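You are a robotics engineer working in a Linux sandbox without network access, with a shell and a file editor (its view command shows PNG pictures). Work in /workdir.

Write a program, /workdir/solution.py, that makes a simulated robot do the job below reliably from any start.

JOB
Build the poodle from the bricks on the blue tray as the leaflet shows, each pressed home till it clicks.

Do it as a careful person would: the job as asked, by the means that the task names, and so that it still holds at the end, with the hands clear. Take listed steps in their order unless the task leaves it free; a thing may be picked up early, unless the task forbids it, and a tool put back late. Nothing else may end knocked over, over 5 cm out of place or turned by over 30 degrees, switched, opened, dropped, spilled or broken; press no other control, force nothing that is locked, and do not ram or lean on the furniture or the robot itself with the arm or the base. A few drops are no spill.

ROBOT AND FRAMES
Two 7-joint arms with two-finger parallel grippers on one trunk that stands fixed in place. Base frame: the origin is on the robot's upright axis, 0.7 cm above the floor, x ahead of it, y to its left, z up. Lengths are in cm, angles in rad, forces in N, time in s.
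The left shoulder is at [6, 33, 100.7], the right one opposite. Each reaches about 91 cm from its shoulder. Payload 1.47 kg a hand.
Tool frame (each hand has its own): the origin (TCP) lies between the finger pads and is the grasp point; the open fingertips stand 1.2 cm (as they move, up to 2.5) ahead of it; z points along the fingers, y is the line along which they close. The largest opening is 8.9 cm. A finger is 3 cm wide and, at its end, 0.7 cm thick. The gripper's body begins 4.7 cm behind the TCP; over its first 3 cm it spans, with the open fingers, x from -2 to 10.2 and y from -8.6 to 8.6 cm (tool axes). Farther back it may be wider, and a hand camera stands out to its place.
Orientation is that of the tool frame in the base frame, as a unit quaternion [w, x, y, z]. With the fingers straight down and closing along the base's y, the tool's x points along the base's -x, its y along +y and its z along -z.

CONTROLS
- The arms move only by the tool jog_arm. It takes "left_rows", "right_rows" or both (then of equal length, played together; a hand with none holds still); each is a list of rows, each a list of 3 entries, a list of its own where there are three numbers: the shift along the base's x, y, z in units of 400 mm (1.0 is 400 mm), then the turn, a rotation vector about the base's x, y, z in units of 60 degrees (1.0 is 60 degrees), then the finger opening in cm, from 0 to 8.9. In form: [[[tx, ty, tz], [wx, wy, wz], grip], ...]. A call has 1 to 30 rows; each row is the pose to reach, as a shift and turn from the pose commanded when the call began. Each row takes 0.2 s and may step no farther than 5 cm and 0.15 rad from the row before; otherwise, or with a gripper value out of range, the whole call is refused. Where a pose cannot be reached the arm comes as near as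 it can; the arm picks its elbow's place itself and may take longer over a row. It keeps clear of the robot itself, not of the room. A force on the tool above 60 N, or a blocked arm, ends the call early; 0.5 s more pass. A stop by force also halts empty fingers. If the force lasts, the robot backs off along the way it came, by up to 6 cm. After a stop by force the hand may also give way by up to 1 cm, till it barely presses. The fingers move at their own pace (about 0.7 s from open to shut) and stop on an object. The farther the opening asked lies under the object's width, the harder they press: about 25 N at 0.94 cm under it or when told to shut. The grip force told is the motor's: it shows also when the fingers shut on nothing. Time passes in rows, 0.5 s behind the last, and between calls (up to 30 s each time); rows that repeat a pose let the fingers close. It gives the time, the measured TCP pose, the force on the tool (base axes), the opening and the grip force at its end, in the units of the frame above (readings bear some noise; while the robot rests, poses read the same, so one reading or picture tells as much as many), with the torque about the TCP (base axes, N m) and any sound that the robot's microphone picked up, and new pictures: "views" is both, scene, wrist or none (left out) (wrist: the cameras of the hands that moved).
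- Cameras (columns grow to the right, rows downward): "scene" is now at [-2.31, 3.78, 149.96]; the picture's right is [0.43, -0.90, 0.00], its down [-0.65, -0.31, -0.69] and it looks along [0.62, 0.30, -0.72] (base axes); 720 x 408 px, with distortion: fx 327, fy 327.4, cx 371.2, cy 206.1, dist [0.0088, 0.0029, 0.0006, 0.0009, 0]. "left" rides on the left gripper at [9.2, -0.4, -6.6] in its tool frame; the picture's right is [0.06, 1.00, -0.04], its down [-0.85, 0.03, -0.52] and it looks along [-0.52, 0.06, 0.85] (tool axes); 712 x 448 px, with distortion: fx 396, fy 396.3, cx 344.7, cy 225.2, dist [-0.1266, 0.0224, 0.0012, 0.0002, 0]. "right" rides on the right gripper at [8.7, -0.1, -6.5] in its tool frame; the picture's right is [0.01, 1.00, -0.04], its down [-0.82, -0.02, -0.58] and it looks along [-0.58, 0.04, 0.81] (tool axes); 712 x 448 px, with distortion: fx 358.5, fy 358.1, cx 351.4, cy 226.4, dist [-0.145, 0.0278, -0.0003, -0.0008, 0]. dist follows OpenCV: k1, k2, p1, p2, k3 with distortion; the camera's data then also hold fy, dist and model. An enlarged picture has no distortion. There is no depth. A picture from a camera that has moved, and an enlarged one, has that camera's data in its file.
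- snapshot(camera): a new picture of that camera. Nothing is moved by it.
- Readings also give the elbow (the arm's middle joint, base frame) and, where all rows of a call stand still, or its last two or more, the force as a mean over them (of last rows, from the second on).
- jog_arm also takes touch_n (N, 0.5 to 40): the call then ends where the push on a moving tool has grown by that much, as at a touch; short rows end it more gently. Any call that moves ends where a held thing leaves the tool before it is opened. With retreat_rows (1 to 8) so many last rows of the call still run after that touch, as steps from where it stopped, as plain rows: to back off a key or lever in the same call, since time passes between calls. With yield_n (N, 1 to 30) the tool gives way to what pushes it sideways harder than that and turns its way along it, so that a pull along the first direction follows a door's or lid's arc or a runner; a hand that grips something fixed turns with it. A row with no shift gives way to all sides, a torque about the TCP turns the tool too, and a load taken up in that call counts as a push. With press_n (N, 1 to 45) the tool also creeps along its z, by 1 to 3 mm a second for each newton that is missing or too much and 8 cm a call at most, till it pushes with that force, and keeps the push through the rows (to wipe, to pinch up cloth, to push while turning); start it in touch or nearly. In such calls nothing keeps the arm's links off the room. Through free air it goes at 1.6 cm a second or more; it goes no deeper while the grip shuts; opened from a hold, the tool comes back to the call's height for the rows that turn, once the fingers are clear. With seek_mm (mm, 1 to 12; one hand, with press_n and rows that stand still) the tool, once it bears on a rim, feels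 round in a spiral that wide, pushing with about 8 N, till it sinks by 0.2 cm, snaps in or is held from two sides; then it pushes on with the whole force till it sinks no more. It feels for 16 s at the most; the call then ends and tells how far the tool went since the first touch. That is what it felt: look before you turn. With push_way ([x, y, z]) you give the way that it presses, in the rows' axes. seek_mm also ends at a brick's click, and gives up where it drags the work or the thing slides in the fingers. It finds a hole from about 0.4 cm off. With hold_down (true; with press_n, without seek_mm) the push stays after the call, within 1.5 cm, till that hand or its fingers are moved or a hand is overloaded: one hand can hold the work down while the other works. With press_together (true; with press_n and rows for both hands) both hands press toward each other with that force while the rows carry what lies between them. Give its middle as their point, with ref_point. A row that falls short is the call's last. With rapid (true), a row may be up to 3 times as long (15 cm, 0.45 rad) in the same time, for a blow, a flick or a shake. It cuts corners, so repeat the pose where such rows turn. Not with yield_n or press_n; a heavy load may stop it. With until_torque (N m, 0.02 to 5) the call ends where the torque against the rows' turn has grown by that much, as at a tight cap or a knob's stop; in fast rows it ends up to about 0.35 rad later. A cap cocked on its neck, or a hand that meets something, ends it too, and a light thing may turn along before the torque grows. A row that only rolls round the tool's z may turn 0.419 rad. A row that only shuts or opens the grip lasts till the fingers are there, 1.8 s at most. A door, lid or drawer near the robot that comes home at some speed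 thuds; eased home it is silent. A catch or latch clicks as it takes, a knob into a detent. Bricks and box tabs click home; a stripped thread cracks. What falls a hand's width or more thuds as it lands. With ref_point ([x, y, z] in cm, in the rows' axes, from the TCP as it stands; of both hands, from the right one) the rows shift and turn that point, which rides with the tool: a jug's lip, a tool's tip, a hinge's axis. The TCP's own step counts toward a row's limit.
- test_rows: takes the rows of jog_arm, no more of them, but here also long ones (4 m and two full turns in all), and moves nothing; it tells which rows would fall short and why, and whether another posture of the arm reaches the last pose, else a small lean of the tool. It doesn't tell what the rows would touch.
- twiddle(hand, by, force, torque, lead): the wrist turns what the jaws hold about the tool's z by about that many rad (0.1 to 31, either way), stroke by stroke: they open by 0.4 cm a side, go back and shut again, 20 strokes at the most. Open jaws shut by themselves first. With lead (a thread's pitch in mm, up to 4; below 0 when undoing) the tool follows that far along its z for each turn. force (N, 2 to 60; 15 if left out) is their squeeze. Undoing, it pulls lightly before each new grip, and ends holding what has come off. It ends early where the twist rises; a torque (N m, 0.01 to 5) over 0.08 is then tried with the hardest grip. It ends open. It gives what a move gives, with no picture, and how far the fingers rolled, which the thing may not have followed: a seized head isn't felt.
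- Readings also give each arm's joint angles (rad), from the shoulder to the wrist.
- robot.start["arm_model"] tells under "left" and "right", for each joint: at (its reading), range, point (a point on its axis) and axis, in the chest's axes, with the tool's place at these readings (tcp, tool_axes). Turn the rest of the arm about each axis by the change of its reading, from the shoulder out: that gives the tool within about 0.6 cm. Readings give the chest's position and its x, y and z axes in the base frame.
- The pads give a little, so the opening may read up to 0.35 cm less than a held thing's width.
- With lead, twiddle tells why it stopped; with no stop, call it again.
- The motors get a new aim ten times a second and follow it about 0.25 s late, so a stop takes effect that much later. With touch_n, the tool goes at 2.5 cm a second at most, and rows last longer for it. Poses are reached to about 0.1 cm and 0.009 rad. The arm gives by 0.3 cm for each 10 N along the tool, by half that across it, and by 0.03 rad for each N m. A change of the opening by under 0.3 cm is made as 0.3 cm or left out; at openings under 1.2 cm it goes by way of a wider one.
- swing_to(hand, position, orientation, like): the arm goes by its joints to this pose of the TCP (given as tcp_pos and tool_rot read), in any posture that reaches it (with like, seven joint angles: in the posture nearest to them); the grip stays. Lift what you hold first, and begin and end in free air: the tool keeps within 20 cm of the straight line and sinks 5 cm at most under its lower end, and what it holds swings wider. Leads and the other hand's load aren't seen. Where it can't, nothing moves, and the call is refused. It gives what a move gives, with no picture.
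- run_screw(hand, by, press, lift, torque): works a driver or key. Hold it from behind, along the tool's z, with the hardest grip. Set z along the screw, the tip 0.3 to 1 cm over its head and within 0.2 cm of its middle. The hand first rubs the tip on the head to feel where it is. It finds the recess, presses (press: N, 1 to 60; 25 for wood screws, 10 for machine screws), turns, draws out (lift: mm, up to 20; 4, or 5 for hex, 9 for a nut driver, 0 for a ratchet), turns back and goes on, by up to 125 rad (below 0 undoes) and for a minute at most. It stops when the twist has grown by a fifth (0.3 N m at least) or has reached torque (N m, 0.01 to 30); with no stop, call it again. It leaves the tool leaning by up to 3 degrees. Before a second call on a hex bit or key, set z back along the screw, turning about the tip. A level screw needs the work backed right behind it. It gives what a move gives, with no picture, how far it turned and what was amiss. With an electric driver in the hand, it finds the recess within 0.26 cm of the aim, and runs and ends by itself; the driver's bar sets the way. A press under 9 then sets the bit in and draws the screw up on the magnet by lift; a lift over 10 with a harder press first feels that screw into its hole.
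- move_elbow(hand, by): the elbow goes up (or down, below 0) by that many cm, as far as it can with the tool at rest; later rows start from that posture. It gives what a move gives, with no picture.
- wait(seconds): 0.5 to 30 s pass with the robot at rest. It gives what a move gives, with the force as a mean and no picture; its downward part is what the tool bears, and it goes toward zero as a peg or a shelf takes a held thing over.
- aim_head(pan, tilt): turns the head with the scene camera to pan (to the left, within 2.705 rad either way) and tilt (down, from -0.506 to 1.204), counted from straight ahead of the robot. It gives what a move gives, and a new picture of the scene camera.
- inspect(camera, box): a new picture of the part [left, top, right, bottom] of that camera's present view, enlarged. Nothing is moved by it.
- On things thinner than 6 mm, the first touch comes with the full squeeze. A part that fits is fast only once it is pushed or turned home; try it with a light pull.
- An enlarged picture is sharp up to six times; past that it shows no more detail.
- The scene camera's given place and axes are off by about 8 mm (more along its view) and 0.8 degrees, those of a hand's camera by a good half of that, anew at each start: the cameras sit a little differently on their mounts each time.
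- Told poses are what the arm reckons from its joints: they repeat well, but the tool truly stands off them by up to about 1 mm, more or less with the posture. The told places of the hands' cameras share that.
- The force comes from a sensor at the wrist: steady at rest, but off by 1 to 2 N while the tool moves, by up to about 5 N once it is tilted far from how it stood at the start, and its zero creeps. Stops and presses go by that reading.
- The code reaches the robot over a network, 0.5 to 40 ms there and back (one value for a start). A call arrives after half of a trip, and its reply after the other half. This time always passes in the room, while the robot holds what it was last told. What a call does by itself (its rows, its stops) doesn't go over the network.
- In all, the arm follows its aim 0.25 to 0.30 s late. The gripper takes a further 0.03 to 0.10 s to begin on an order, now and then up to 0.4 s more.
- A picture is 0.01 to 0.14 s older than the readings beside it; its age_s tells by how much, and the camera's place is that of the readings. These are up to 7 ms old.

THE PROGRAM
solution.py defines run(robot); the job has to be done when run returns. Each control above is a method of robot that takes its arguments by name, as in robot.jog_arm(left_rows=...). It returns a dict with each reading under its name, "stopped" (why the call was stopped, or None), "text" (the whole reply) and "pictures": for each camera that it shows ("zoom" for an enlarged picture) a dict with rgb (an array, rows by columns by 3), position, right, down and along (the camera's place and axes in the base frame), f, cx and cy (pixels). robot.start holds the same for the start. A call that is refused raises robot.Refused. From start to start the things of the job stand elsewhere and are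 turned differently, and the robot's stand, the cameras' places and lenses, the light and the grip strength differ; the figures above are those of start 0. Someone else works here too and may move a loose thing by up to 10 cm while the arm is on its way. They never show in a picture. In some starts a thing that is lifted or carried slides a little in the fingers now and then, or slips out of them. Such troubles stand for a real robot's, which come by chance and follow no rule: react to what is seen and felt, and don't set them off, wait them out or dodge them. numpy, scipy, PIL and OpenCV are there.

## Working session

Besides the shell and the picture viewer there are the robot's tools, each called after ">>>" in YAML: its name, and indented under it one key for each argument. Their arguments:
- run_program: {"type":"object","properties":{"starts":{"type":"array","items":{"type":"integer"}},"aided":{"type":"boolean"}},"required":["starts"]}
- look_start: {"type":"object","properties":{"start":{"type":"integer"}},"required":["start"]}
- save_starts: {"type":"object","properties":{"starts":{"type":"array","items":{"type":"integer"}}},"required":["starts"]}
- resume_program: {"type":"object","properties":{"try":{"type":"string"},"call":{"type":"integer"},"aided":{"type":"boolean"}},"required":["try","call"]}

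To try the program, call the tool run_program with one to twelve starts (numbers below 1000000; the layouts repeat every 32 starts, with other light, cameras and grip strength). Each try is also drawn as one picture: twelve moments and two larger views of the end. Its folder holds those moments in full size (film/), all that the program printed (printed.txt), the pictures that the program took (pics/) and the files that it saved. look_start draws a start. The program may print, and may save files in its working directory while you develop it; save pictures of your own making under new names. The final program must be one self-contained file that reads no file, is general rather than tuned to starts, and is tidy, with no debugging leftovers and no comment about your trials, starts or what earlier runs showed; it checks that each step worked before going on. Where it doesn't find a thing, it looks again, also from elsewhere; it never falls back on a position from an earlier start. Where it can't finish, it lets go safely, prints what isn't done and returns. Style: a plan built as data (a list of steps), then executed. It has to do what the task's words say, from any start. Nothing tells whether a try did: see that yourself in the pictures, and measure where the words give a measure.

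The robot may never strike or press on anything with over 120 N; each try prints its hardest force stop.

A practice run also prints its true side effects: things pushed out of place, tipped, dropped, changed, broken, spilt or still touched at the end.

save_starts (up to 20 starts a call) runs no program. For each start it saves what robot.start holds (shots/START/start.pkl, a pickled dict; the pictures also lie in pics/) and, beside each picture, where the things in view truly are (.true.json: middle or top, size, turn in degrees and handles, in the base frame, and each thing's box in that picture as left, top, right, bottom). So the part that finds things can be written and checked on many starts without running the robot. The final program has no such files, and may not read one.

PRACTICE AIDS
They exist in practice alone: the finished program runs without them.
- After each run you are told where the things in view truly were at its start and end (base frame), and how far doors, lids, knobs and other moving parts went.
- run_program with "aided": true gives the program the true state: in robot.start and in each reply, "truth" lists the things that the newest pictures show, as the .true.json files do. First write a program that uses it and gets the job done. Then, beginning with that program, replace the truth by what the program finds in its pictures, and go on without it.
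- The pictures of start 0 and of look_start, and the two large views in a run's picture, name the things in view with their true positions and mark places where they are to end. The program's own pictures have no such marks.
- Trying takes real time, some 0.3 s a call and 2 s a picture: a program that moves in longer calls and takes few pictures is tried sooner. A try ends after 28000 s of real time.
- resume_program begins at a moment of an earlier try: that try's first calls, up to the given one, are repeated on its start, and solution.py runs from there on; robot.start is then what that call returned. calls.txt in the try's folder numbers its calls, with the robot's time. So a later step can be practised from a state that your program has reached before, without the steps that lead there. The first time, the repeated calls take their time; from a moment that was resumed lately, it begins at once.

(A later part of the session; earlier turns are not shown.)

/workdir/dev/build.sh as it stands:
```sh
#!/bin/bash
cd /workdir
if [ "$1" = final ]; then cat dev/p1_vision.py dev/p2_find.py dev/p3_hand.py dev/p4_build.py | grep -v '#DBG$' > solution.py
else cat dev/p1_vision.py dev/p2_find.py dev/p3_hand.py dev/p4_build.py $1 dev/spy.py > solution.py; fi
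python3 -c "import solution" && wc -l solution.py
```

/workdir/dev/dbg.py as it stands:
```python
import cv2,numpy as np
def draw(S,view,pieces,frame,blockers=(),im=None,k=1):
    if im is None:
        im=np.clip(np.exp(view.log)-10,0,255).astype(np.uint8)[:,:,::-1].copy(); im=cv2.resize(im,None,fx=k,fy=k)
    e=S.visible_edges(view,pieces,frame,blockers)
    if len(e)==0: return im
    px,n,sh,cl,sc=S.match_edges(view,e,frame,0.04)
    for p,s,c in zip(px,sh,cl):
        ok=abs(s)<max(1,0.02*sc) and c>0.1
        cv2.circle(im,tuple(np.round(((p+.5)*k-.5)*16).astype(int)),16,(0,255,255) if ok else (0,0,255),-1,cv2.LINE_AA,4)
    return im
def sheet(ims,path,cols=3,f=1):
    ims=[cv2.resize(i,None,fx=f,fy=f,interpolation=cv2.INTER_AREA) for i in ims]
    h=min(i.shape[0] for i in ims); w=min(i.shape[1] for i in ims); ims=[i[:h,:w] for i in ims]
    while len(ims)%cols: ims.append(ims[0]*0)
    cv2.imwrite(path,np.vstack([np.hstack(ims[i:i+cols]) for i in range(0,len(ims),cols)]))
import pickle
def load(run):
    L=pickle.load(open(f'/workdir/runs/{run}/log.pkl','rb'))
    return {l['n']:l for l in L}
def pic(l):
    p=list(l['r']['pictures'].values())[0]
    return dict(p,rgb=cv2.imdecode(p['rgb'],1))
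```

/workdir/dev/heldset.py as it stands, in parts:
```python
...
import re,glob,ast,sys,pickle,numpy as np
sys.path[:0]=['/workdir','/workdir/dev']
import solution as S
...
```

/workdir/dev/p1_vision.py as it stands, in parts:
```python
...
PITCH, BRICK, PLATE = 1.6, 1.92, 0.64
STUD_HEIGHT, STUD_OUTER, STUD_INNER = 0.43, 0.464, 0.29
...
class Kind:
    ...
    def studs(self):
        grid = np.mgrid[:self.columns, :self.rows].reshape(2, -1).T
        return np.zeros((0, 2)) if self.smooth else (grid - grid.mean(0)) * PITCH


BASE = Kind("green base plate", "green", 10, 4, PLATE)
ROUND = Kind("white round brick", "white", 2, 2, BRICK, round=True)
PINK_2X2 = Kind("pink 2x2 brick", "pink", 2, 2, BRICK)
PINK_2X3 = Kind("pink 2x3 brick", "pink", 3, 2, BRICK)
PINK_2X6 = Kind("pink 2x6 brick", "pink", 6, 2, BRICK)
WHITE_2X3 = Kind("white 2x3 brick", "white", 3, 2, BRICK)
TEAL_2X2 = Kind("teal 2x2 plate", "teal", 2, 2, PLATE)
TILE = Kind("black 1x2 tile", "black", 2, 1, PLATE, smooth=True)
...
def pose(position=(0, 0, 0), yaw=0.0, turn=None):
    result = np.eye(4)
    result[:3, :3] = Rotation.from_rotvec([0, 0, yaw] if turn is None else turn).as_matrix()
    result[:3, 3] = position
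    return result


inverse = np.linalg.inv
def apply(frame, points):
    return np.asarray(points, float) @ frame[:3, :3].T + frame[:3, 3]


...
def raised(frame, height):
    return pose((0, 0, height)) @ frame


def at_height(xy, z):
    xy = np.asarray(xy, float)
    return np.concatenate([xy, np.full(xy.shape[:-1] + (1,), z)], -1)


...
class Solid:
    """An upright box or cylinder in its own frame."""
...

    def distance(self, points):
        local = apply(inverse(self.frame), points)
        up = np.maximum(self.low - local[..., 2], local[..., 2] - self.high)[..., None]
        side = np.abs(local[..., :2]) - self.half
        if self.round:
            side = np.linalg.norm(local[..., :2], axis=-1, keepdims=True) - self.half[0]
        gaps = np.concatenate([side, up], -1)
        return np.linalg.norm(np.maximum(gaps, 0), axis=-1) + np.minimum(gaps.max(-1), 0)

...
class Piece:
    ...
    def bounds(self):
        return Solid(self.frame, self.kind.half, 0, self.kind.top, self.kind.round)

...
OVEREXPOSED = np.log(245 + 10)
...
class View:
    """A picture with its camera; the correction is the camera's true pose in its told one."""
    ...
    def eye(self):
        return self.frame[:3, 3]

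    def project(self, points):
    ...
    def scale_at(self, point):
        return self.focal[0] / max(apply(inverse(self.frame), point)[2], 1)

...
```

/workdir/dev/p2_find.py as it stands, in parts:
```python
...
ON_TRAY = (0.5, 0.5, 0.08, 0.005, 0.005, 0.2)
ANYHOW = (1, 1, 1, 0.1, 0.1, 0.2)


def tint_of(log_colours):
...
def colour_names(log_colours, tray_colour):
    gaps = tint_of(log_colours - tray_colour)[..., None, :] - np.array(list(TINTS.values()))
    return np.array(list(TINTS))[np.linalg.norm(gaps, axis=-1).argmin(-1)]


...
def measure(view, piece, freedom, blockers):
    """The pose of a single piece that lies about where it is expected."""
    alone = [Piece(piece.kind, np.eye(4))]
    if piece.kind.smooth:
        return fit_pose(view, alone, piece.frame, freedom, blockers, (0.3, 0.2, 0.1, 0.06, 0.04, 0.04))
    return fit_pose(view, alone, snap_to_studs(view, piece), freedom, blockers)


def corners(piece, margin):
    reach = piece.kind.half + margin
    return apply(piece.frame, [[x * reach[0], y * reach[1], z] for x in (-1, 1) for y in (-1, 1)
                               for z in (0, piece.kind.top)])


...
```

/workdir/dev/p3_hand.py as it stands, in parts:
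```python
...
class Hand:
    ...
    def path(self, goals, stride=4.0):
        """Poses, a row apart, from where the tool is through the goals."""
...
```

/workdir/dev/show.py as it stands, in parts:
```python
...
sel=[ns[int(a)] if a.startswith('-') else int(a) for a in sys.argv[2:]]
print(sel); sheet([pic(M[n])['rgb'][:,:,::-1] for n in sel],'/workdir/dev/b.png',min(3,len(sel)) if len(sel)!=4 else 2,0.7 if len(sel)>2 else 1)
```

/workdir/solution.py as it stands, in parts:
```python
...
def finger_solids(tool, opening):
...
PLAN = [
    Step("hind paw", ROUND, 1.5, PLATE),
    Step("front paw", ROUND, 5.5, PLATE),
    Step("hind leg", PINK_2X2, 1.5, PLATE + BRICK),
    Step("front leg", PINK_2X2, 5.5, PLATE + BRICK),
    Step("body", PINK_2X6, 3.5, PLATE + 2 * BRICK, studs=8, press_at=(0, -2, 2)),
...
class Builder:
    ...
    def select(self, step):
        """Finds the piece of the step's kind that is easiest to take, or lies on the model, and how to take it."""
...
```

>>> run_program:
  starts: [32,35,39,41,44]
  aided: true

```text
start 32: the program ran to its end; ended at 366 s after 258 calls; force stops 0; side effects: poodle was dropped, not set down; picture: runs/015_start32/film.png
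truly, at the start (base frame, cm): white round brick middle [55.6, 46.9, 90.9], turned -125.0 degrees; white round brick middle [48.9, 8.8, 90.9], turned -25.0 degrees; pink two-by-two brick middle [64.2, 14.4, 90.9], turned 15.0 degrees; pink two-by-two brick middle [55.4, 12.4, 90.9], turned -133.0 degrees; pink two-by-six brick middle [61.5, 25.1, 90.9], turned 175.0 degrees; white two-by-three brick middle [59.7, 38.6, 90.9], turned -109.0 degrees; white round brick middle [46.3, 45.5, 90.9], turned -29.0 degrees; teal two-by-two building plate middle [64.1, 8.8, 90.2], turned 148.0 degrees; pink two-by-three brick middle [62.8, 46.3, 90.9], turned -149.0 degrees; black one-by-two building tile middle [39.0, 45.8, 90.0], turned -59.0 degrees; white round brick middle [41.8, 8.0, 90.9], turned -72.0 degrees; green base plate middle [45.0, 25.8, 90.2], turned -85.0 degrees; blue play tray middle [53.0, 26.7, 89.9], turned -85.0 degrees; red ring middle [61.6, -10.2, 100.2], turned -43.0 degrees; orange ring middle [61.6, -10.2, 98.1], turned -43.0 degrees; yellow ring middle [61.6, -10.2, 95.9], turned -43.0 degrees
truly, at the end (base frame, cm): white round brick middle [52.4, 44.6, 90.9], turned 89.0 degrees; white round brick middle [44.4, 30.5, 91.5], turned 6.0 degrees; pink two-by-two brick middle [44.4, 30.5, 93.4], turned 6.0 degrees; pink two-by-two brick middle [45.1, 24.1, 93.4], turned -174.0 degrees; pink two-by-six brick middle [44.7, 27.3, 95.4], turned -84.0 degrees; white two-by-three brick middle [71.2, 39.9, 92.0], turned -173.0 degrees; white round brick middle [44.9, 29.6, 97.7], turned 94.0 degrees; teal two-by-two building plate middle [46.8, 20.4, 91.3], turned 141.0 degrees; pink two-by-three brick middle [65.2, 41.3, 92.1], turned 167.0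 degrees; black one-by-two building tile middle [47.7, 46.8, 90.0], turned -69.0 degrees; white round brick middle [45.1, 24.1, 91.5], turned 6.0 degrees; green base plate middle [44.9, 25.7, 90.2], turned -84.0 degrees; blue play tray middle [53.0, 26.7, 89.9], turned -85.0 degrees; red ring middle [61.6, -10.2, 100.2], turned -43.0 degrees; orange ring middle [61.6, -10.2, 98.1], turned -43.0 degrees; yellow ring middle [61.6, -10.2, 95.9], turned -43.0 degrees
truly, parts that move: top drawer slides from 0 (shut) to 400 (open) mm: 40.5 at the start, 40.5 to 40.5 on the way, 40.5 at the end

start 35: the program ran to its end; ended at 393 s after 277 calls; force stops 0; side effects: poodle was dropped, not set down; picture: runs/015_start35/film.png
truly, at the start (base frame, cm): white round brick middle [61.7, 34.6, 91.9], turned 13.0 degrees; white round brick middle [47.0, 1.2, 91.9], turned 65.0 degrees; pink two-by-two brick middle [61.1, 4.1, 91.9], turned -20.0 degrees; pink two-by-two brick middle [54.6, -1.7, 91.9], turned -61.0 degrees; pink two-by-six brick middle [64.4, 14.6, 91.9], turned 146.0 degrees; white two-by-three brick middle [67.6, 26.4, 91.9], turned 42.0 degrees; white round brick middle [56.2, 35.9, 91.9], turned 9.0 degrees; teal two-by-two building plate middle [63.5, -4.3, 91.3], turned 134.0 degrees; pink two-by-three brick middle [71.3, 33.3, 91.9], turned 122.0 degrees; black one-by-two building tile middle [47.8, 38.1, 91.1], turned -96.0 degrees; white round brick middle [40.8, 1.1, 91.9], turned 114.0 degrees; red ring middle [44.2, -18.5, 101.3], turned -159.0 degrees; orange ring middle [44.2, -18.5, 99.1], turned -159.0 degrees; yellow ring middle [44.2, -18.5, 97.0], turned -159.0 degrees; green ring middle [44.2,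 -18.5, 94.9], turned -159.0 degrees; blue ring middle [44.2, -18.5, 92.7], turned -159.0 degrees
truly, at the end (base frame, cm): white round brick middle [49.8, 32.9, 92.3], turned -18.0 degrees; white round brick middle [49.0, 21.9, 92.6], turned 78.0 degrees; pink two-by-two brick middle [49.0, 21.9, 94.5], turned -12.0 degrees; pink two-by-two brick middle [47.6, 15.7, 94.5], turned -102.0 degrees; pink two-by-six brick middle [48.3, 18.8, 96.8], turned 78.0 degrees; white two-by-three brick middle [58.2, 2.2, 91.9], turned 14.0 degrees; white round brick middle [57.7, 34.3, 91.9], turned -2.0 degrees; teal two-by-two building plate middle [70.3, -9.7, 90.9], turned -155.0 degrees; pink two-by-three brick middle [41.7, 22.0, 92.4], turned 5.0 degrees; black one-by-two building tile middle [53.6, 37.1, 91.1], turned -175.0 degrees; white round brick middle [47.6, 15.7, 92.5], turned 78.0 degrees; red ring middle [44.2, -18.5, 101.3], turned -159.0 degrees; orange ring middle [44.2, -18.5, 99.1], turned -159.0 degrees; yellow ring middle [44.2, -18.5, 97.0], turned -159.0 degrees; green ring middle [44.2, -18.5, 94.9], turned -159.0 degrees; green base plate middle [47.9, 17.2, 91.3], turned -102.0 degrees
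truly, parts that move: top drawer slides from 0 (shut) to 400 (open) mm: 69.8 at the start, 69.8 to 69.8 on the way, 69.8 at the end

start 39: the program crashed; ended at 267 s after 206 calls; force stops 0; side effects: poodle was dropped, not set down; picture: runs/015_start39/film.png
truly, at the start (base frame, cm): white round brick middle [59.0, 51.5, 91.0], turned 144.0 degrees; white round brick middle [55.5, 11.0, 91.0], turned 46.0 degrees; pink two-by-two brick middle [70.0, 19.5, 91.0], turned -72.0 degrees; pink two-by-two brick middle [60.5, 15.1, 91.0], turned -176.0 degrees; pink two-by-six brick middle [68.5, 27.3, 91.0], turned -69.0 degrees; white two-by-three brick middle [68.4, 43.4, 91.0], turned -33.0 degrees; white round brick middle [53.1, 47.9, 91.0], turned -105.0 degrees; teal two-by-two building plate middle [68.2, 11.7, 90.4], turned 149.0 degrees; pink two-by-three brick middle [66.4, 52.1, 91.0], turned 5.0 degrees; black one-by-two building tile middle [45.7, 49.5, 90.2], turned -75.0 degrees; white round brick middle [48.3, 13.1, 91.0], turned 91.0 degrees; green base plate middle [50.8, 28.8, 90.4], turned -88.0 degrees; blue play tray middle [58.8, 29.3, 90.0], turned -88.0 degrees; red ring middle [64.6, -13.2, 100.3], turned -136.0 degrees
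truly, at the end (base frame, cm): white round brick middle [59.0, 51.5, 91.0], turned 144.0 degrees; white round brick middle [50.4, 27.1, 91.7], turned 3.0 degrees; pink two-by-two brick middle [50.4, 27.1, 93.6], turned -87.0 degrees; pink two-by-two brick middle [50.1, 33.5, 93.6], turned -177.0 degrees; pink two-by-six brick middle [50.2, 30.3, 95.5], turned -87.0 degrees; white two-by-three brick middle [71.7, 52.2, 91.4], turned 95.0 degrees; white round brick middle [49.2, 32.6, 97.4], turned 138.0 degrees; teal two-by-two building plate middle [51.4, 23.3, 91.4], turned 147.0 degrees; pink two-by-three brick middle [66.4, 52.1, 91.0], turned 5.0 degrees; white round brick middle [50.1, 33.5, 91.7], turned 93.0 degrees; blue play tray middle [58.9, 29.3, 90.0], turned -88.0 degrees; green base plate middle [50.3, 28.7, 90.4], turned -87.0 degrees; brick poodle leaflet middle [88.0, 28.8, 102.7], turned -90.0 degrees; red ring middle [64.6, -13.2, 100.3], turned -136.0 degrees
truly, parts that move: top drawer slides from 0 (shut) to 400 (open) mm: 0 at the start, 0 to 0 on the way, 0 at the end
stopped in row 4 (left hand): the force on the tool changed by as much as was asked; the commanded pose now lies on the row's line, as far along as the tool got
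Traceback (most recent call last):
  File "solution.py", line 1387, in run
    b.fetch(step)
    ~~~~~~~^^^^^^
  File "solution.py", line 1117, in fetch
    return self.pick_up(grasp)
           ~~~~~~~~~~~~^^^^^^^
  File "solution.py", line 1140, in pick_up
    hand.glide(goal, stride=0.5, touch_n=4)
    ~~~~~~~~~~^^^^^^^^^^^^^^^^^^^^^^^^^^^^^
  File "solution.py", line 732, in glide
    raise Trouble(stopped)
<run_path>.Trouble: stopped in row 4 (left hand): the force on the tool changed by as much as was asked; the commanded pose now lies on the row's line, as far along as the tool got

During handling of the above exception, another exception occurred:

Traceback (most recent call last):
  File "solution.py", line 1443, in run
    try: real_run(SPY)
         ~~~~~~~~^^^^^
  File "solution.py", line 1389, in run
    print(t); b.empty_hand(); b.fetch(step)
                              ~~~~~~~^^^^^^
  File "solution.py", line 1115, in fetch
    grasp = self.select(step)
  File "solution.py", line 1100, in select
    raise Trouble(f"no {step.kind.name} stands on the tray")
<run_path>.Trouble: no pink 2x3 brick stands on the tray

start 41: the program crashed; ended at 351 s after 255 calls; force stops 0; side effects: poodle was dropped, not set down; picture: runs/015_start41/film.png
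truly, at the start (base frame, cm): white round brick middle [51.5, 57.8, 91.6], turned -149.0 degrees; white round brick middle [51.9, 19.5, 91.6], turned -110.0 degrees; pink two-by-two brick middle [64.7, 30.9, 91.6], turned 68.0 degrees; pink two-by-two brick middle [59.5, 20.9, 91.6], turned -81.0 degrees; pink two-by-six brick middle [61.2, 38.3, 91.6], turned 83.0 degrees; white two-by-three brick middle [58.4, 57.8, 91.6], turned 51.0 degrees; white round brick middle [46.2, 58.1, 91.6], turned 34.0 degrees; teal two-by-two building plate middle [64.4, 23.6, 90.9], turned 25.0 degrees; pink two-by-three brick middle [62.2, 51.4, 91.6], turned 108.0 degrees; black one-by-two building tile middle [37.0, 55.6, 90.7], turned 108.0 degrees; white round brick middle [44.8, 18.0, 91.6], turned -130.0 degrees; red ring middle [55.7, -1.2, 100.2], turned -69.0 degrees; orange ring middle [55.7, -1.2, 98.2], turned -69.0 degrees; green base plate middle [45.5, 35.5, 90.9], turned -80.0 degrees; yellow ring middle [55.7, -1.2, 96.2], turned -69.0 degrees; green ring middle [55.7, -1.2, 94.2], turned -69.0 degrees
truly, at the end (base frame, cm): white round brick middle [38.7, 55.5, 91.8], turned 15.0 degrees; pink two-by-two brick middle [45.3, 33.9, 94.1], turned 9.0 degrees; pink two-by-two brick middle [44.3, 40.3, 94.1], turned -81.0 degrees; pink two-by-six brick middle [44.9, 36.8, 96.5], turned 98.0 degrees; white round brick middle [47.4, 56.0, 92.0], turned 120.0 degrees; teal two-by-two building plate middle [69.9, 22.9, 90.9], turned 82.0 degrees; pink two-by-three brick middle [51.6, 52.4, 91.6], turned 14.0 degrees; black one-by-two building tile middle [36.3, 55.9, 90.7], turned 103.0 degrees; green base plate middle [45.0, 35.5, 90.9], turned -81.0 degrees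; blue play tray middle [53.4, 37.1, 90.6], turned -80.0 degrees
truly, parts that move: top drawer slides from 0 (shut) to 400 (open) mm: 0 at the start, 0 to 0 on the way, 0 at the end
hind paw: the white round brick is no longer where it was
the black 1x2 tile is no longer where it was
Traceback (most recent call last):
  File "solution.py", line 1387, in run
    b.fetch(step)
    ~~~~~~~^^^^^^
  File "solution.py", line 1117, in fetch
    return self.pick_up(grasp)
           ~~~~~~~~~~~~^^^^^^^
  File "solution.py", line 1131, in pick_up
    raise Trouble(f"the {piece.kind.name} is no longer where it was")
<run_path>.Trouble: the black 1x2 tile is no longer where it was

During handling of the above exception, another exception occurred:

Traceback (most recent call last):
  File "solution.py", line 1443, in run
    try: real_run(SPY)
         ~~~~~~~~^^^^^
  File "solution.py", line 1389, in run
    print(t); b.empty_hand(); b.fetch(step)
                              ~~~~~~~^^^^^^
  File "solution.py", line 1115, in fetch
    grasp = self.select(step)
  File "solution.py", line 1100, in select
    raise Trouble(f"no {step.kind.name} stands on the tray")
<run_path>.Trouble: no black 1x2 tile stands on the tray

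start 44: the program ran to its end; ended at 373 s after 257 calls; force stops 0; side effects: poodle was dropped, not set down; picture: runs/015_start44/film.png
truly, at the start (base frame, cm): white round brick middle [65.3, 42.0, 90.7], turned -57.0 degrees; white round brick middle [53.2, 3.1, 90.7], turned -79.0 degrees; pink two-by-two brick middle [67.8, 8.0, 90.7], turned -53.0 degrees; pink two-by-two brick middle [62.0, 1.5, 90.7], turned 43.0 degrees; pink two-by-six brick middle [69.6, 17.5, 90.7], turned -17.0 degrees; white two-by-three brick middle [74.3, 29.8, 90.7], turned 58.0 degrees; white round brick middle [60.5, 39.7, 90.7], turned 99.0 degrees; teal two-by-two building plate middle [69.7, 3.2, 90.1], turned -149.0 degrees; pink two-by-three brick middle [72.6, 38.1, 90.7], turned -120.0 degrees; black one-by-two building tile middle [51.8, 41.4, 89.9], turned -85.0 degrees; white round brick middle [45.6, 5.3, 90.7], turned -80.0 degrees; toy box middle [67.9, -65.6, 104.2], turned -98.0 degrees; red ring middle [60.2, -14.8, 99.5], turned -49.0 degrees; green base plate middle [53.7, 20.4, 90.1], turned -98.0 degrees; orange ring middle [60.2, -14.8, 97.5], turned -49.0 degrees; yellow ring middle [60.2, -14.8, 95.5], turned -49.0 degrees
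truly, at the end (base frame, cm): white round brick middle [58.0, 21.2, 91.2], turned 34.0 degrees; white round brick middle [54.2, 25.1, 91.4], turned -98.0 degrees; pink two-by-two brick middle [53.3, 18.8, 93.3], turned -98.0 degrees; pink two-by-two brick middle [54.2, 25.1, 93.3], turned 82.0 degrees; pink two-by-six brick middle [53.8, 22.0, 95.2], turned 82.0 degrees; white two-by-three brick middle [77.4, 27.8, 90.9], turned 102.0 degrees; white round brick middle [53.3, 18.8, 91.4], turned 172.0 degrees; teal two-by-two building plate middle [55.4, 14.4, 91.1], turned -144.0 degrees; pink two-by-three brick middle [70.3, 35.4, 90.7], turned -121.0 degrees; black one-by-two building tile middle [56.1, 39.1, 89.9], turned -53.0 degrees; white round brick middle [49.7, 28.2, 90.7], turned -18.0 degrees; toy box middle [67.9, -65.6, 104.2], turned -98.0 degrees; green base plate middle [53.6, 20.4, 90.1], turned -98.0 degrees; blue play tray middle [61.7, 19.5, 89.7], turned -98.0 degrees; red ring middle [60.2, -14.8, 99.5], turned -49.0 degrees; orange ring middle [60.2, -14.8, 97.5], turned -49.0 degrees
truly, parts that move: top drawer slides from 0 (shut) to 400 (open) mm: 0 at the start, 0 to 0 on the way, 0 at the end
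```

```bash
cd /workdir && cat > dev/cases.py <<'E'
import sys,glob,pickle; sys.path[:0]=['/workdir','/workdir/dev']
from dbg import *
def cases():
    out=[]
    for f in sorted(glob.glob('/workdir/runs/015_*/cases.pkl')):
        run=f.split('/')[-2]; M=load(run)
        for c in pickle.load(open(f,'rb')):
            out.append(dict(c,run=run,pics=[pic(M[n]) for n in c['views']]))
    return out
if __name__=='__main__':
    C=cases(); print(len(C)); print(str(C[0]['truth'])[:700])
    ims=[]
    for i,c in enumerate(C):
        im=c['pics'][1]['rgb'][:,:,::-1].copy(); cv2.putText(im,'%d %s'%(i,c['part']),(5,50),0,1.8,(0,0,255),4); ims.append(im)
    sheet(ims,'/workdir/dev/b.png',6,0.36)
E
python3 dev/cases.py
```

```text
28
[{'name': 'white round brick', 'centre': [55.6, 46.9, 90.9], 'size': [3.2, 3.2, 2.3], 'yaw': -125.0, 'tilt': 0, 'foot_top_z': [89.7, 92.1]}, {'name': 'white round brick', 'centre': [44.4, 30.5, 91.5], 'size': [3.2, 3.2, 2.3], 'yaw': 6.0, 'tilt': 0, 'foot_top_z': [90.4, 92.7]}, {'name': 'pink two-by-two brick', 'centre': [44.4, 30.5, 93.4], 'size': [3.2, 3.2, 2.3], 'yaw': 6.0, 'tilt': 0, 'foot_top_z': [92.3, 94.6]}, {'name': 'pink two-by-two brick', 'centre': [45.1, 24.1, 93.4], 'size': [3.2, 3.2, 2.3], 'yaw': -174.0, 'tilt': 0, 'foot_top_z': [92.3, 94.6]}, {'name': 'pink two-by-six brick', 'centre': [44.7, 27.3, 95.4], 'size': [9.6, 3.2, 2.3], 'yaw': -84.0, 'tilt': 0, 'foot_top_z': [94.2, 96
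```

View /workdir/dev/b.png

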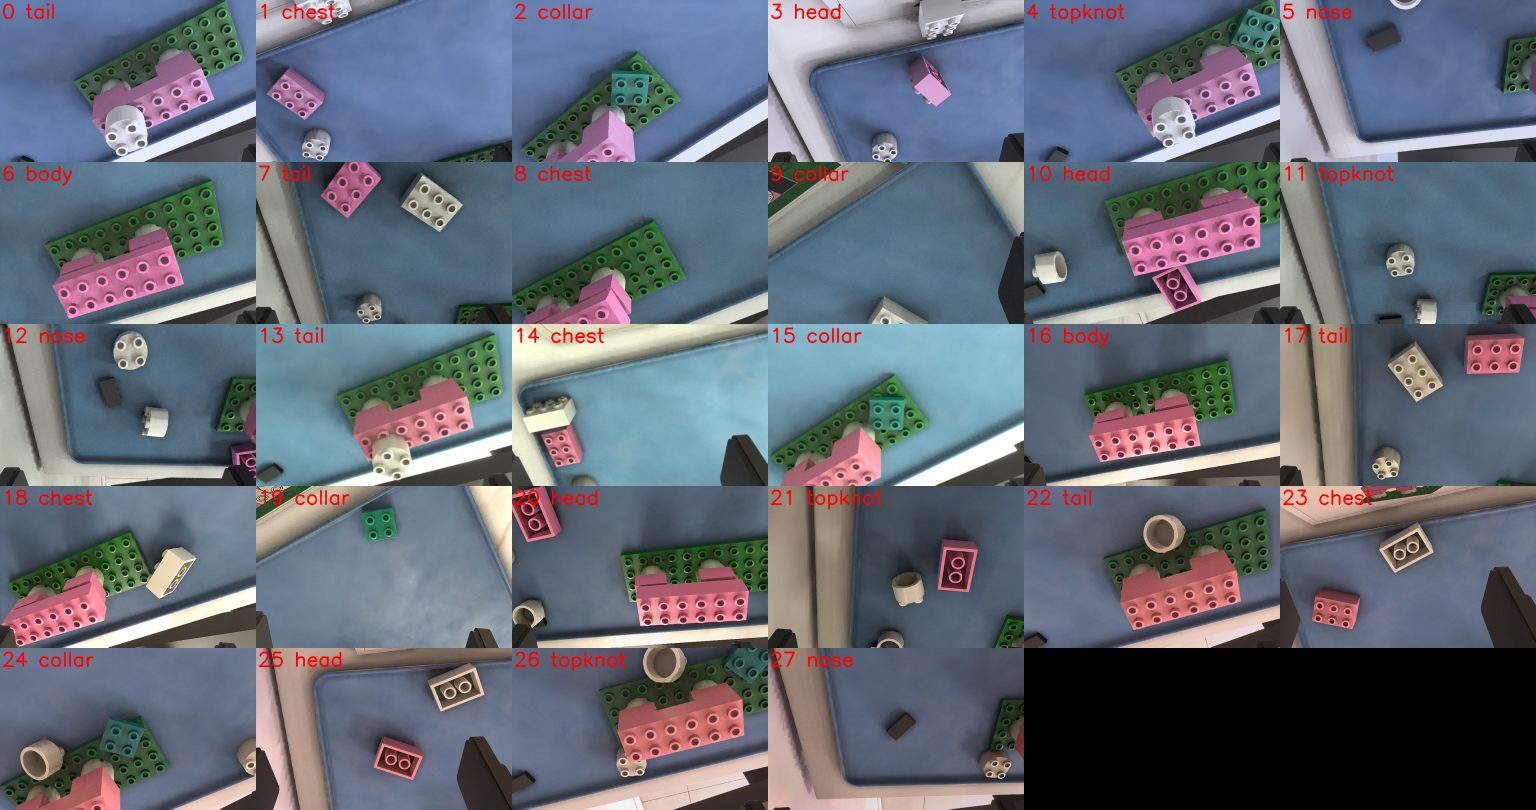

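```bash
cd /workdir && cat >> dev/p2_find.py <<'E'


# ---------------------------------------------------------------- finding a piece that has fallen


class Outline:
    """What a view says about a stray piece's outline: +1 where its colour shows, -1 where not, 0 where unknown."""
    SHRINK = 2

    def __init__(self, view, kind, tray, known, fingers):
        self.view, self.blockers = view, fingers + [piece.bounds() for piece in known]
        image = cv2.GaussianBlur(view.log, (0, 0), 1)[::self.SHRINK, ::self.SHRINK]
        self.votes = np.zeros(image.shape[:2], np.float32)
        usable = self.cover(tray.corners()) & ~self.cover(*(finger.corners(0.5) for finger in fingers))
        tray_colour = np.median(image[usable], 0)
        names = colour_names(image, tray_colour)
        match = (names == kind.colour) | ((names == "white") & (image.max(2) > OVEREXPOSED))
        if kind.colour == "black":
            match = (image - tray_colour)[..., 2] < np.select([names == "white", names == "blue"], [-0.2, -0.8], -9)
        alike = self.cover(*(corners(piece, 0.2) for piece in known if piece.kind.colour == kind.colour))
        hiding = self.cover(*(corners(piece, 0.1) for piece in known if piece.kind != BASE))
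        self.votes[usable & match & ~alike] = 1
        self.votes[usable & ~match & ~hiding] = -1

    def cover(self, *bodies):
        """The pixels behind convex bodies, each given by its corners."""
        mask = np.zeros(self.votes.shape, np.uint8)
        for points in bodies:
            pixels = np.clip(self.view.project(points) / self.SHRINK, -2000, 2000)
            cv2.fillConvexPoly(mask, cv2.convexHull(np.int32(16 * pixels)), 1, shift=4)
        return mask > 0

    def votes_for(self, points):
        """The votes within a body's outline, in square cm."""
        return self.votes[self.cover(points)].sum() * (self.SHRINK / self.view.scale_at(points[0])) ** 2

    def votes_at(self, points):
        pixels = np.float32(self.view.project(points) / self.SHRINK)
        blur = 0.8 * self.view.scale_at(points.mean((0, 1))) / self.SHRINK
        return cv2.remap(cv2.GaussianBlur(self.votes, (0, 0), min(blur, 15)), pixels, None, cv2.INTER_LINEAR)


def likeliest_place(outlines, tray, heights):
    """The point over the tray on which the views agree best, and their mean vote for it."""
    xy = np.stack(np.meshgrid(*(np.arange(-h, h, 0.4) for h in tray.half)), -1)
    points = np.vstack([apply(tray.frame, at_height(xy, z)) for z in heights])
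    votes = np.mean([outline.votes_at(points) for outline in outlines], 0)
    return points.reshape(-1, 3)[votes.argmax()], votes.max()


def fit_fallen_piece(outlines, kind, place):
    """The pose of a piece that lies near the place on any of its faces."""
    middle, hull = pose((0, 0, -kind.top / 2)), kind.hull

    def votes(frame):
        return sum(outline.votes_for(apply(frame @ middle, hull)) for outline in outlines)

    def climb(frame, steps, axes):
        best = votes(frame)
        for step, axis, way in product(steps, np.eye(6)[:axes], (-1, 1)):
            moved = pose(frame[:3, 3] + way * step * axis[:3], turn=0.5 * way * step * axis[3:])
            moved[:3, :3] @= frame[:3, :3]
            best, frame = max((best, frame), (votes(moved), moved), key=lambda option: option[0])
        return frame

    fits = []
    for face in ((0, 0, 0), (np.pi, 0, 0), (np.pi / 2, 0, 0), (0, np.pi / 2, 0)):
        yaws = np.arange(0, 2 * np.pi if np.pi / 2 in face else kind.symmetry, np.pi / 8)
        frames = [climb(pose(place, yaw) @ pose(turn=face), (0.8, 0.4, 0.2), 3) for yaw in yaws]
        for frame in sorted(frames, key=votes)[-3:]:
            frame = climb(frame, (0.4, 0.3, 0.3, 0.2, 0.2, 0.1, 0.1, 0.05), 6)
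            seen = [measure(outline.view, Piece(kind, frame @ middle), NEARLY, outline.blockers) for outline in outlines]
            fits.append((votes(frame), np.sort([fit.support for fit in seen])[-3:].mean(), frame @ middle, face))
    return fits
E
python3 - <<'E'
p='/workdir/dev/p1_vision.py'; s=open(p).read()
s=s.replace('''        return np.zeros((0, 2)) if self.smooth else (grid - grid.mean(0)) * PITCH
''','''        return np.zeros((0, 2)) if self.smooth else (grid - grid.mean(0)) * PITCH

    @property
    def hull(self):
        """Points that span the piece with its studs."""
        ring = np.array([[np.cos(a), np.sin(a)] for a in np.arange(16) * np.pi / 8])
        rim = self.half * (ring if self.round else [[1, 1], [-1, 1], [-1, -1], [1, -1]])
        tops = [at_height(stud + STUD_OUTER * ring[::2], self.top) for stud in self.studs]
        return np.vstack([at_height(rim, 0), at_height(rim, self.height), *tops])
''')
s=s.replace('''    def distance(self, points):
''','''    def corners(self, margin=0.0):
        x, y = self.half + margin
        return apply(self.frame, list(product((-x, x), (-y, y), (self.low, self.high))))

    def distance(self, points):
''')
open(p,'w').write(s)
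p='/workdir/dev/p2_find.py'; s=open(p).read()
s=s.replace('''    reach = piece.kind.half + margin
    return apply(piece.frame, [[x * reach[0], y * reach[1], z] for x in (-1, 1) for y in (-1, 1)
                               for z in (0, piece.kind.top)])
''','''    return piece.bounds().corners(margin)
''').replace("ANYHOW = (1, 1, 1, 0.1, 0.1, 0.2)\n","ANYHOW = (1, 1, 1, 0.1, 0.1, 0.2)\nNEARLY = (0.05, 0.05, 0.05, 0.03, 0.03, 0.03)\n")
open(p,'w').write(s)
E
dev/build.sh; cat > dev/t11.py <<'E'
from cases import *
from solution import *
import solution as S,time
from multiprocessing import Pool
np.set_printoptions(precision=2,suppress=True,linewidth=200)
K={k.name:k for k in (ROUND,PINK_2X2,PINK_2X3,PINK_2X6,WHITE_2X3,TEAL_2X2,TILE)}
C=cases()
def one(i):
    c=C[i]; t0=time.process_time()
    kind=[s for s in PLAN if s.part==c['part']][0].kind
    tray=Solid(c['tray'][0],c['tray'][1],0,0.8)
    known=[Piece(BASE,c['base'])]+[Piece(s.kind,c['base']@s.seat) for s in PLAN[:c['n']]]+[Piece(K[n],f) for n,f in c['loose']]
    if c['n']==4 and c['part']!='body': known.append(Piece(PINK_2X6,raised(c['base']@PLAN[4].seat,.4)))
    V=[View(p,c['corr']) for p in c['pics']]
    O=[Outline(v,kind,tray,known,finger_solids(v.told@inverse(c['mount']),8.9)) for v in V]
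    place,vote=likeliest_place(O,tray,np.arange(0.5,10,0.6))
    tr=min([t for t in c['truth'] if kind.colour in t['name']] or [dict(centre=[0,0,0],tilt=0)],key=lambda t:np.linalg.norm(t['centre']-place))
    F=fit_fallen_piece(O,kind,place); m=max(f[0] for f in F)
    F.sort(key=lambda f:-(f[0]/max(m,1)+f[1])); f=F[0]; mid=apply(f[2],(0,0,kind.top/2))
    tilt=lambda f:np.degrees(np.arccos(np.clip(f[2][2,2],-1,1)))
    riv=[g for g in F if g[2][:3,2]@f[2][:3,2]<0.7][0]
    txt='%2d %-8s vote %.2f perr %.1f | votes %.1f/%.1f sup %.2f err %s tilt %3.0f true %3.0f | rival %.1f %.2f t%3.0f | %.0fs'%(i,c['part'],vote,np.linalg.norm(tr['centre']-place),f[0],m,f[1],mid-tr['centre'],tilt(f),tr['tilt'],riv[0],riv[1],tilt(riv),time.process_time()-t0)
    j=np.argmax([o.votes_for(apply(f[2],kind.hull)) for o in O]); im=draw(S,V[j],[Piece(kind,np.eye(4))],f[2]); px=V[j].project(mid)
    vm=cv2.cvtColor(cv2.resize(np.uint8(127+120*O[j].votes),im.shape[1::-1]),8)
    return txt,np.hstack([cv2.getRectSubPix(x,(150,150),tuple(np.clip(px,0,440*np.array([1.6,1])))) for x in (im,vm)])
with Pool(8) as P: R=P.map(one,[int(a) for a in sys.argv[1:]] or range(len(C)))
for r in R: print(r[0])
sheet([r[1] for r in R],'/workdir/dev/b.png',5,1)
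E
cd dev; nproc; OMP_NUM_THREADS=1 python3 t11.py
```

```text
1485 solution.py
2
 0 tail     vote 0.77 perr 0.4 | votes 35.2/35.2 sup 0.83 err [ 0.02 -0.02 -0.07] tilt   7 true   0 | rival 34.9 0.27 t 64 | 3s
 1 chest    vote 0.01 perr 10.4 | votes 0.4/0.4 sup 0.17 err [-2.96  7.4   7.78] tilt 137 true  60 | rival 0.3 0.13 t150 | 2s
 2 collar   vote 0.60 perr 0.5 | votes 33.0/33.0 sup 0.95 err [ 0.04  0.02 -0.02] tilt   7 true   0 | rival 31.1 0.55 t172 | 3s
 3 head     vote 0.78 perr 0.6 | votes 54.1/54.1 sup 0.63 err [ 0.12 -0.11 -0.12] tilt  89 true  90 | rival 53.4 0.46 t 89 | 3s
 4 topknot  vote 0.73 perr 0.4 | votes 32.4/32.4 sup 0.74 err [-0.03 -0.02 -0.07] tilt   7 true   0 | rival 32.0 0.26 t 66 | 3s
 5 nose     vote 0.15 perr 15.5 | votes 6.3/6.5 sup 0.28 err [ -3.41 -15.13   1.23] tilt  16 true   0 | rival 6.3 0.27 t149 | 1s
 6 body     vote 0.58 perr 1.6 | votes 53.9/53.9 sup 0.94 err [-0.04  0.07 -0.17] tilt   3 true  13 | rival 50.0 0.87 t166 | 4s
 7 tail     vote 0.24 perr 0.8 | votes 7.2/7.2 sup 0.38 err [-0.16  0.04 -0.22] tilt  84 true  90 | rival 6.9 0.36 t 86 | 2s
 8 chest    vote 0.07 perr 3.4 | votes 3.4/3.4 sup 0.47 err [1.2  2.99 0.43] tilt  89 true   0 | rival 3.0 0.43 t 29 | 3s
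 9 collar   vote 0.00 perr 60.1 | votes 0.0/0.0 sup 0.00 err [-25.44  54.45   0.23] tilt   0 true 180 | rival 0.0 0.00 t180 | 1s
10 head     vote 0.80 perr 0.5 | votes 51.1/58.7 sup 0.55 err [-0.04 -0.08 -0.27] tilt 153 true 167 | rival 56.7 0.35 t 87 | 3s
11 topknot  vote 0.66 perr 0.2 | votes 37.4/37.4 sup 0.51 err [-0.05  0.   -0.17] tilt  90 true  90 | rival 37.2 0.35 t 86 | 3s
12 nose     vote 0.12 perr 0.3 | votes 18.4/18.4 sup 0.79 err [ 0.05 -0.06 -0.22] tilt  11 true   0 | rival 17.5 0.81 t169 | 2s
13 tail     vote 0.76 perr 0.2 | votes 32.0/32.0 sup 0.35 err [-0.02  0.07 -0.03] tilt  19 true   0 | rival 27.0 0.41 t145 | 3s
14 chest    vote 0.76 perr 1.1 | votes 44.5/53.9 sup 0.57 err [0.05 0.13 0.02] tilt  87 true  90 | rival 42.5 0.38 t156 | 3s
15 collar   vote 0.59 perr 0.5 | votes 32.7/32.7 sup 0.95 err [-0.04 -0.05  0.02] tilt   3 true   0 | rival 31.2 0.58 t174 | 3s
16 body     vote 0.54 perr 1.6 | votes 52.7/55.2 sup 0.90 err [-0.06  0.26 -0.27] tilt   9 true   0 | rival 47.2 0.65 t175 | 4s
17 tail     vote 0.20 perr 0.5 | votes 4.0/4.0 sup 0.17 err [-0.67 -0.47 -0.67] tilt  91 true 164 | rival 3.6 0.21 t 80 | 2s
18 chest    vote 0.75 perr 0.2 | votes 53.9/67.7 sup 0.73 err [ 0.01  0.14 -0.17] tilt 126 true 128 | rival 67.7 0.30 t 51 | 3s
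19 collar   vote 0.59 perr 0.3 | votes 39.7/39.7 sup 0.97 err [ 0.06  0.3  -0.07] tilt   6 true   0 | rival 37.9 0.63 t174 | 3s
20 head     vote 0.65 perr 1.7 | votes 51.7/51.9 sup 0.43 err [-0.18  0.25  0.03] tilt  20 true 180 | rival 47.5 0.50 t 78 | 3s
21 topknot  vote 0.64 perr 0.1 | votes 37.6/37.6 sup 0.71 err [-0.02  0.19 -0.07] tilt  88 true  90 | rival 36.6 0.38 t 88 | 3s
22 tail     vote 0.58 perr 0.7 | votes 29.8/33.9 sup 0.76 err [-0.1   0.01  0.02] tilt 145 true 151 | rival 33.9 0.31 t 35 | 3s
23 chest    vote 0.86 perr 0.5 | votes 68.5/75.6 sup 0.57 err [0.   0.01 0.07] tilt 165 true 174 | rival 75.6 0.28 t 14 | 3s
24 collar   vote 0.65 perr 0.5 | votes 35.5/35.6 sup 0.93 err [-0.05 -0.01 -0.03] tilt   2 true   0 | rival 33.2 0.46 t165 | 3s
25 head     vote 0.84 perr 0.7 | votes 71.5/77.0 sup 0.81 err [-0.01 -0.02  0.02] tilt 172 true 180 | rival 77.0 0.30 t  4 | 3s
26 topknot  vote 0.62 perr 0.1 | votes 37.4/37.4 sup 0.95 err [ 0.02 -0.01  0.02] tilt   2 true   0 | rival 31.8 0.68 t175 | 2s
27 nose     vote 0.17 perr 13.7 | votes 6.2/6.3 sup 0.35 err [ -1.79 -12.89   0.97] tilt   8 true   0 | rival 6.1 0.27 t155 | 1s
```

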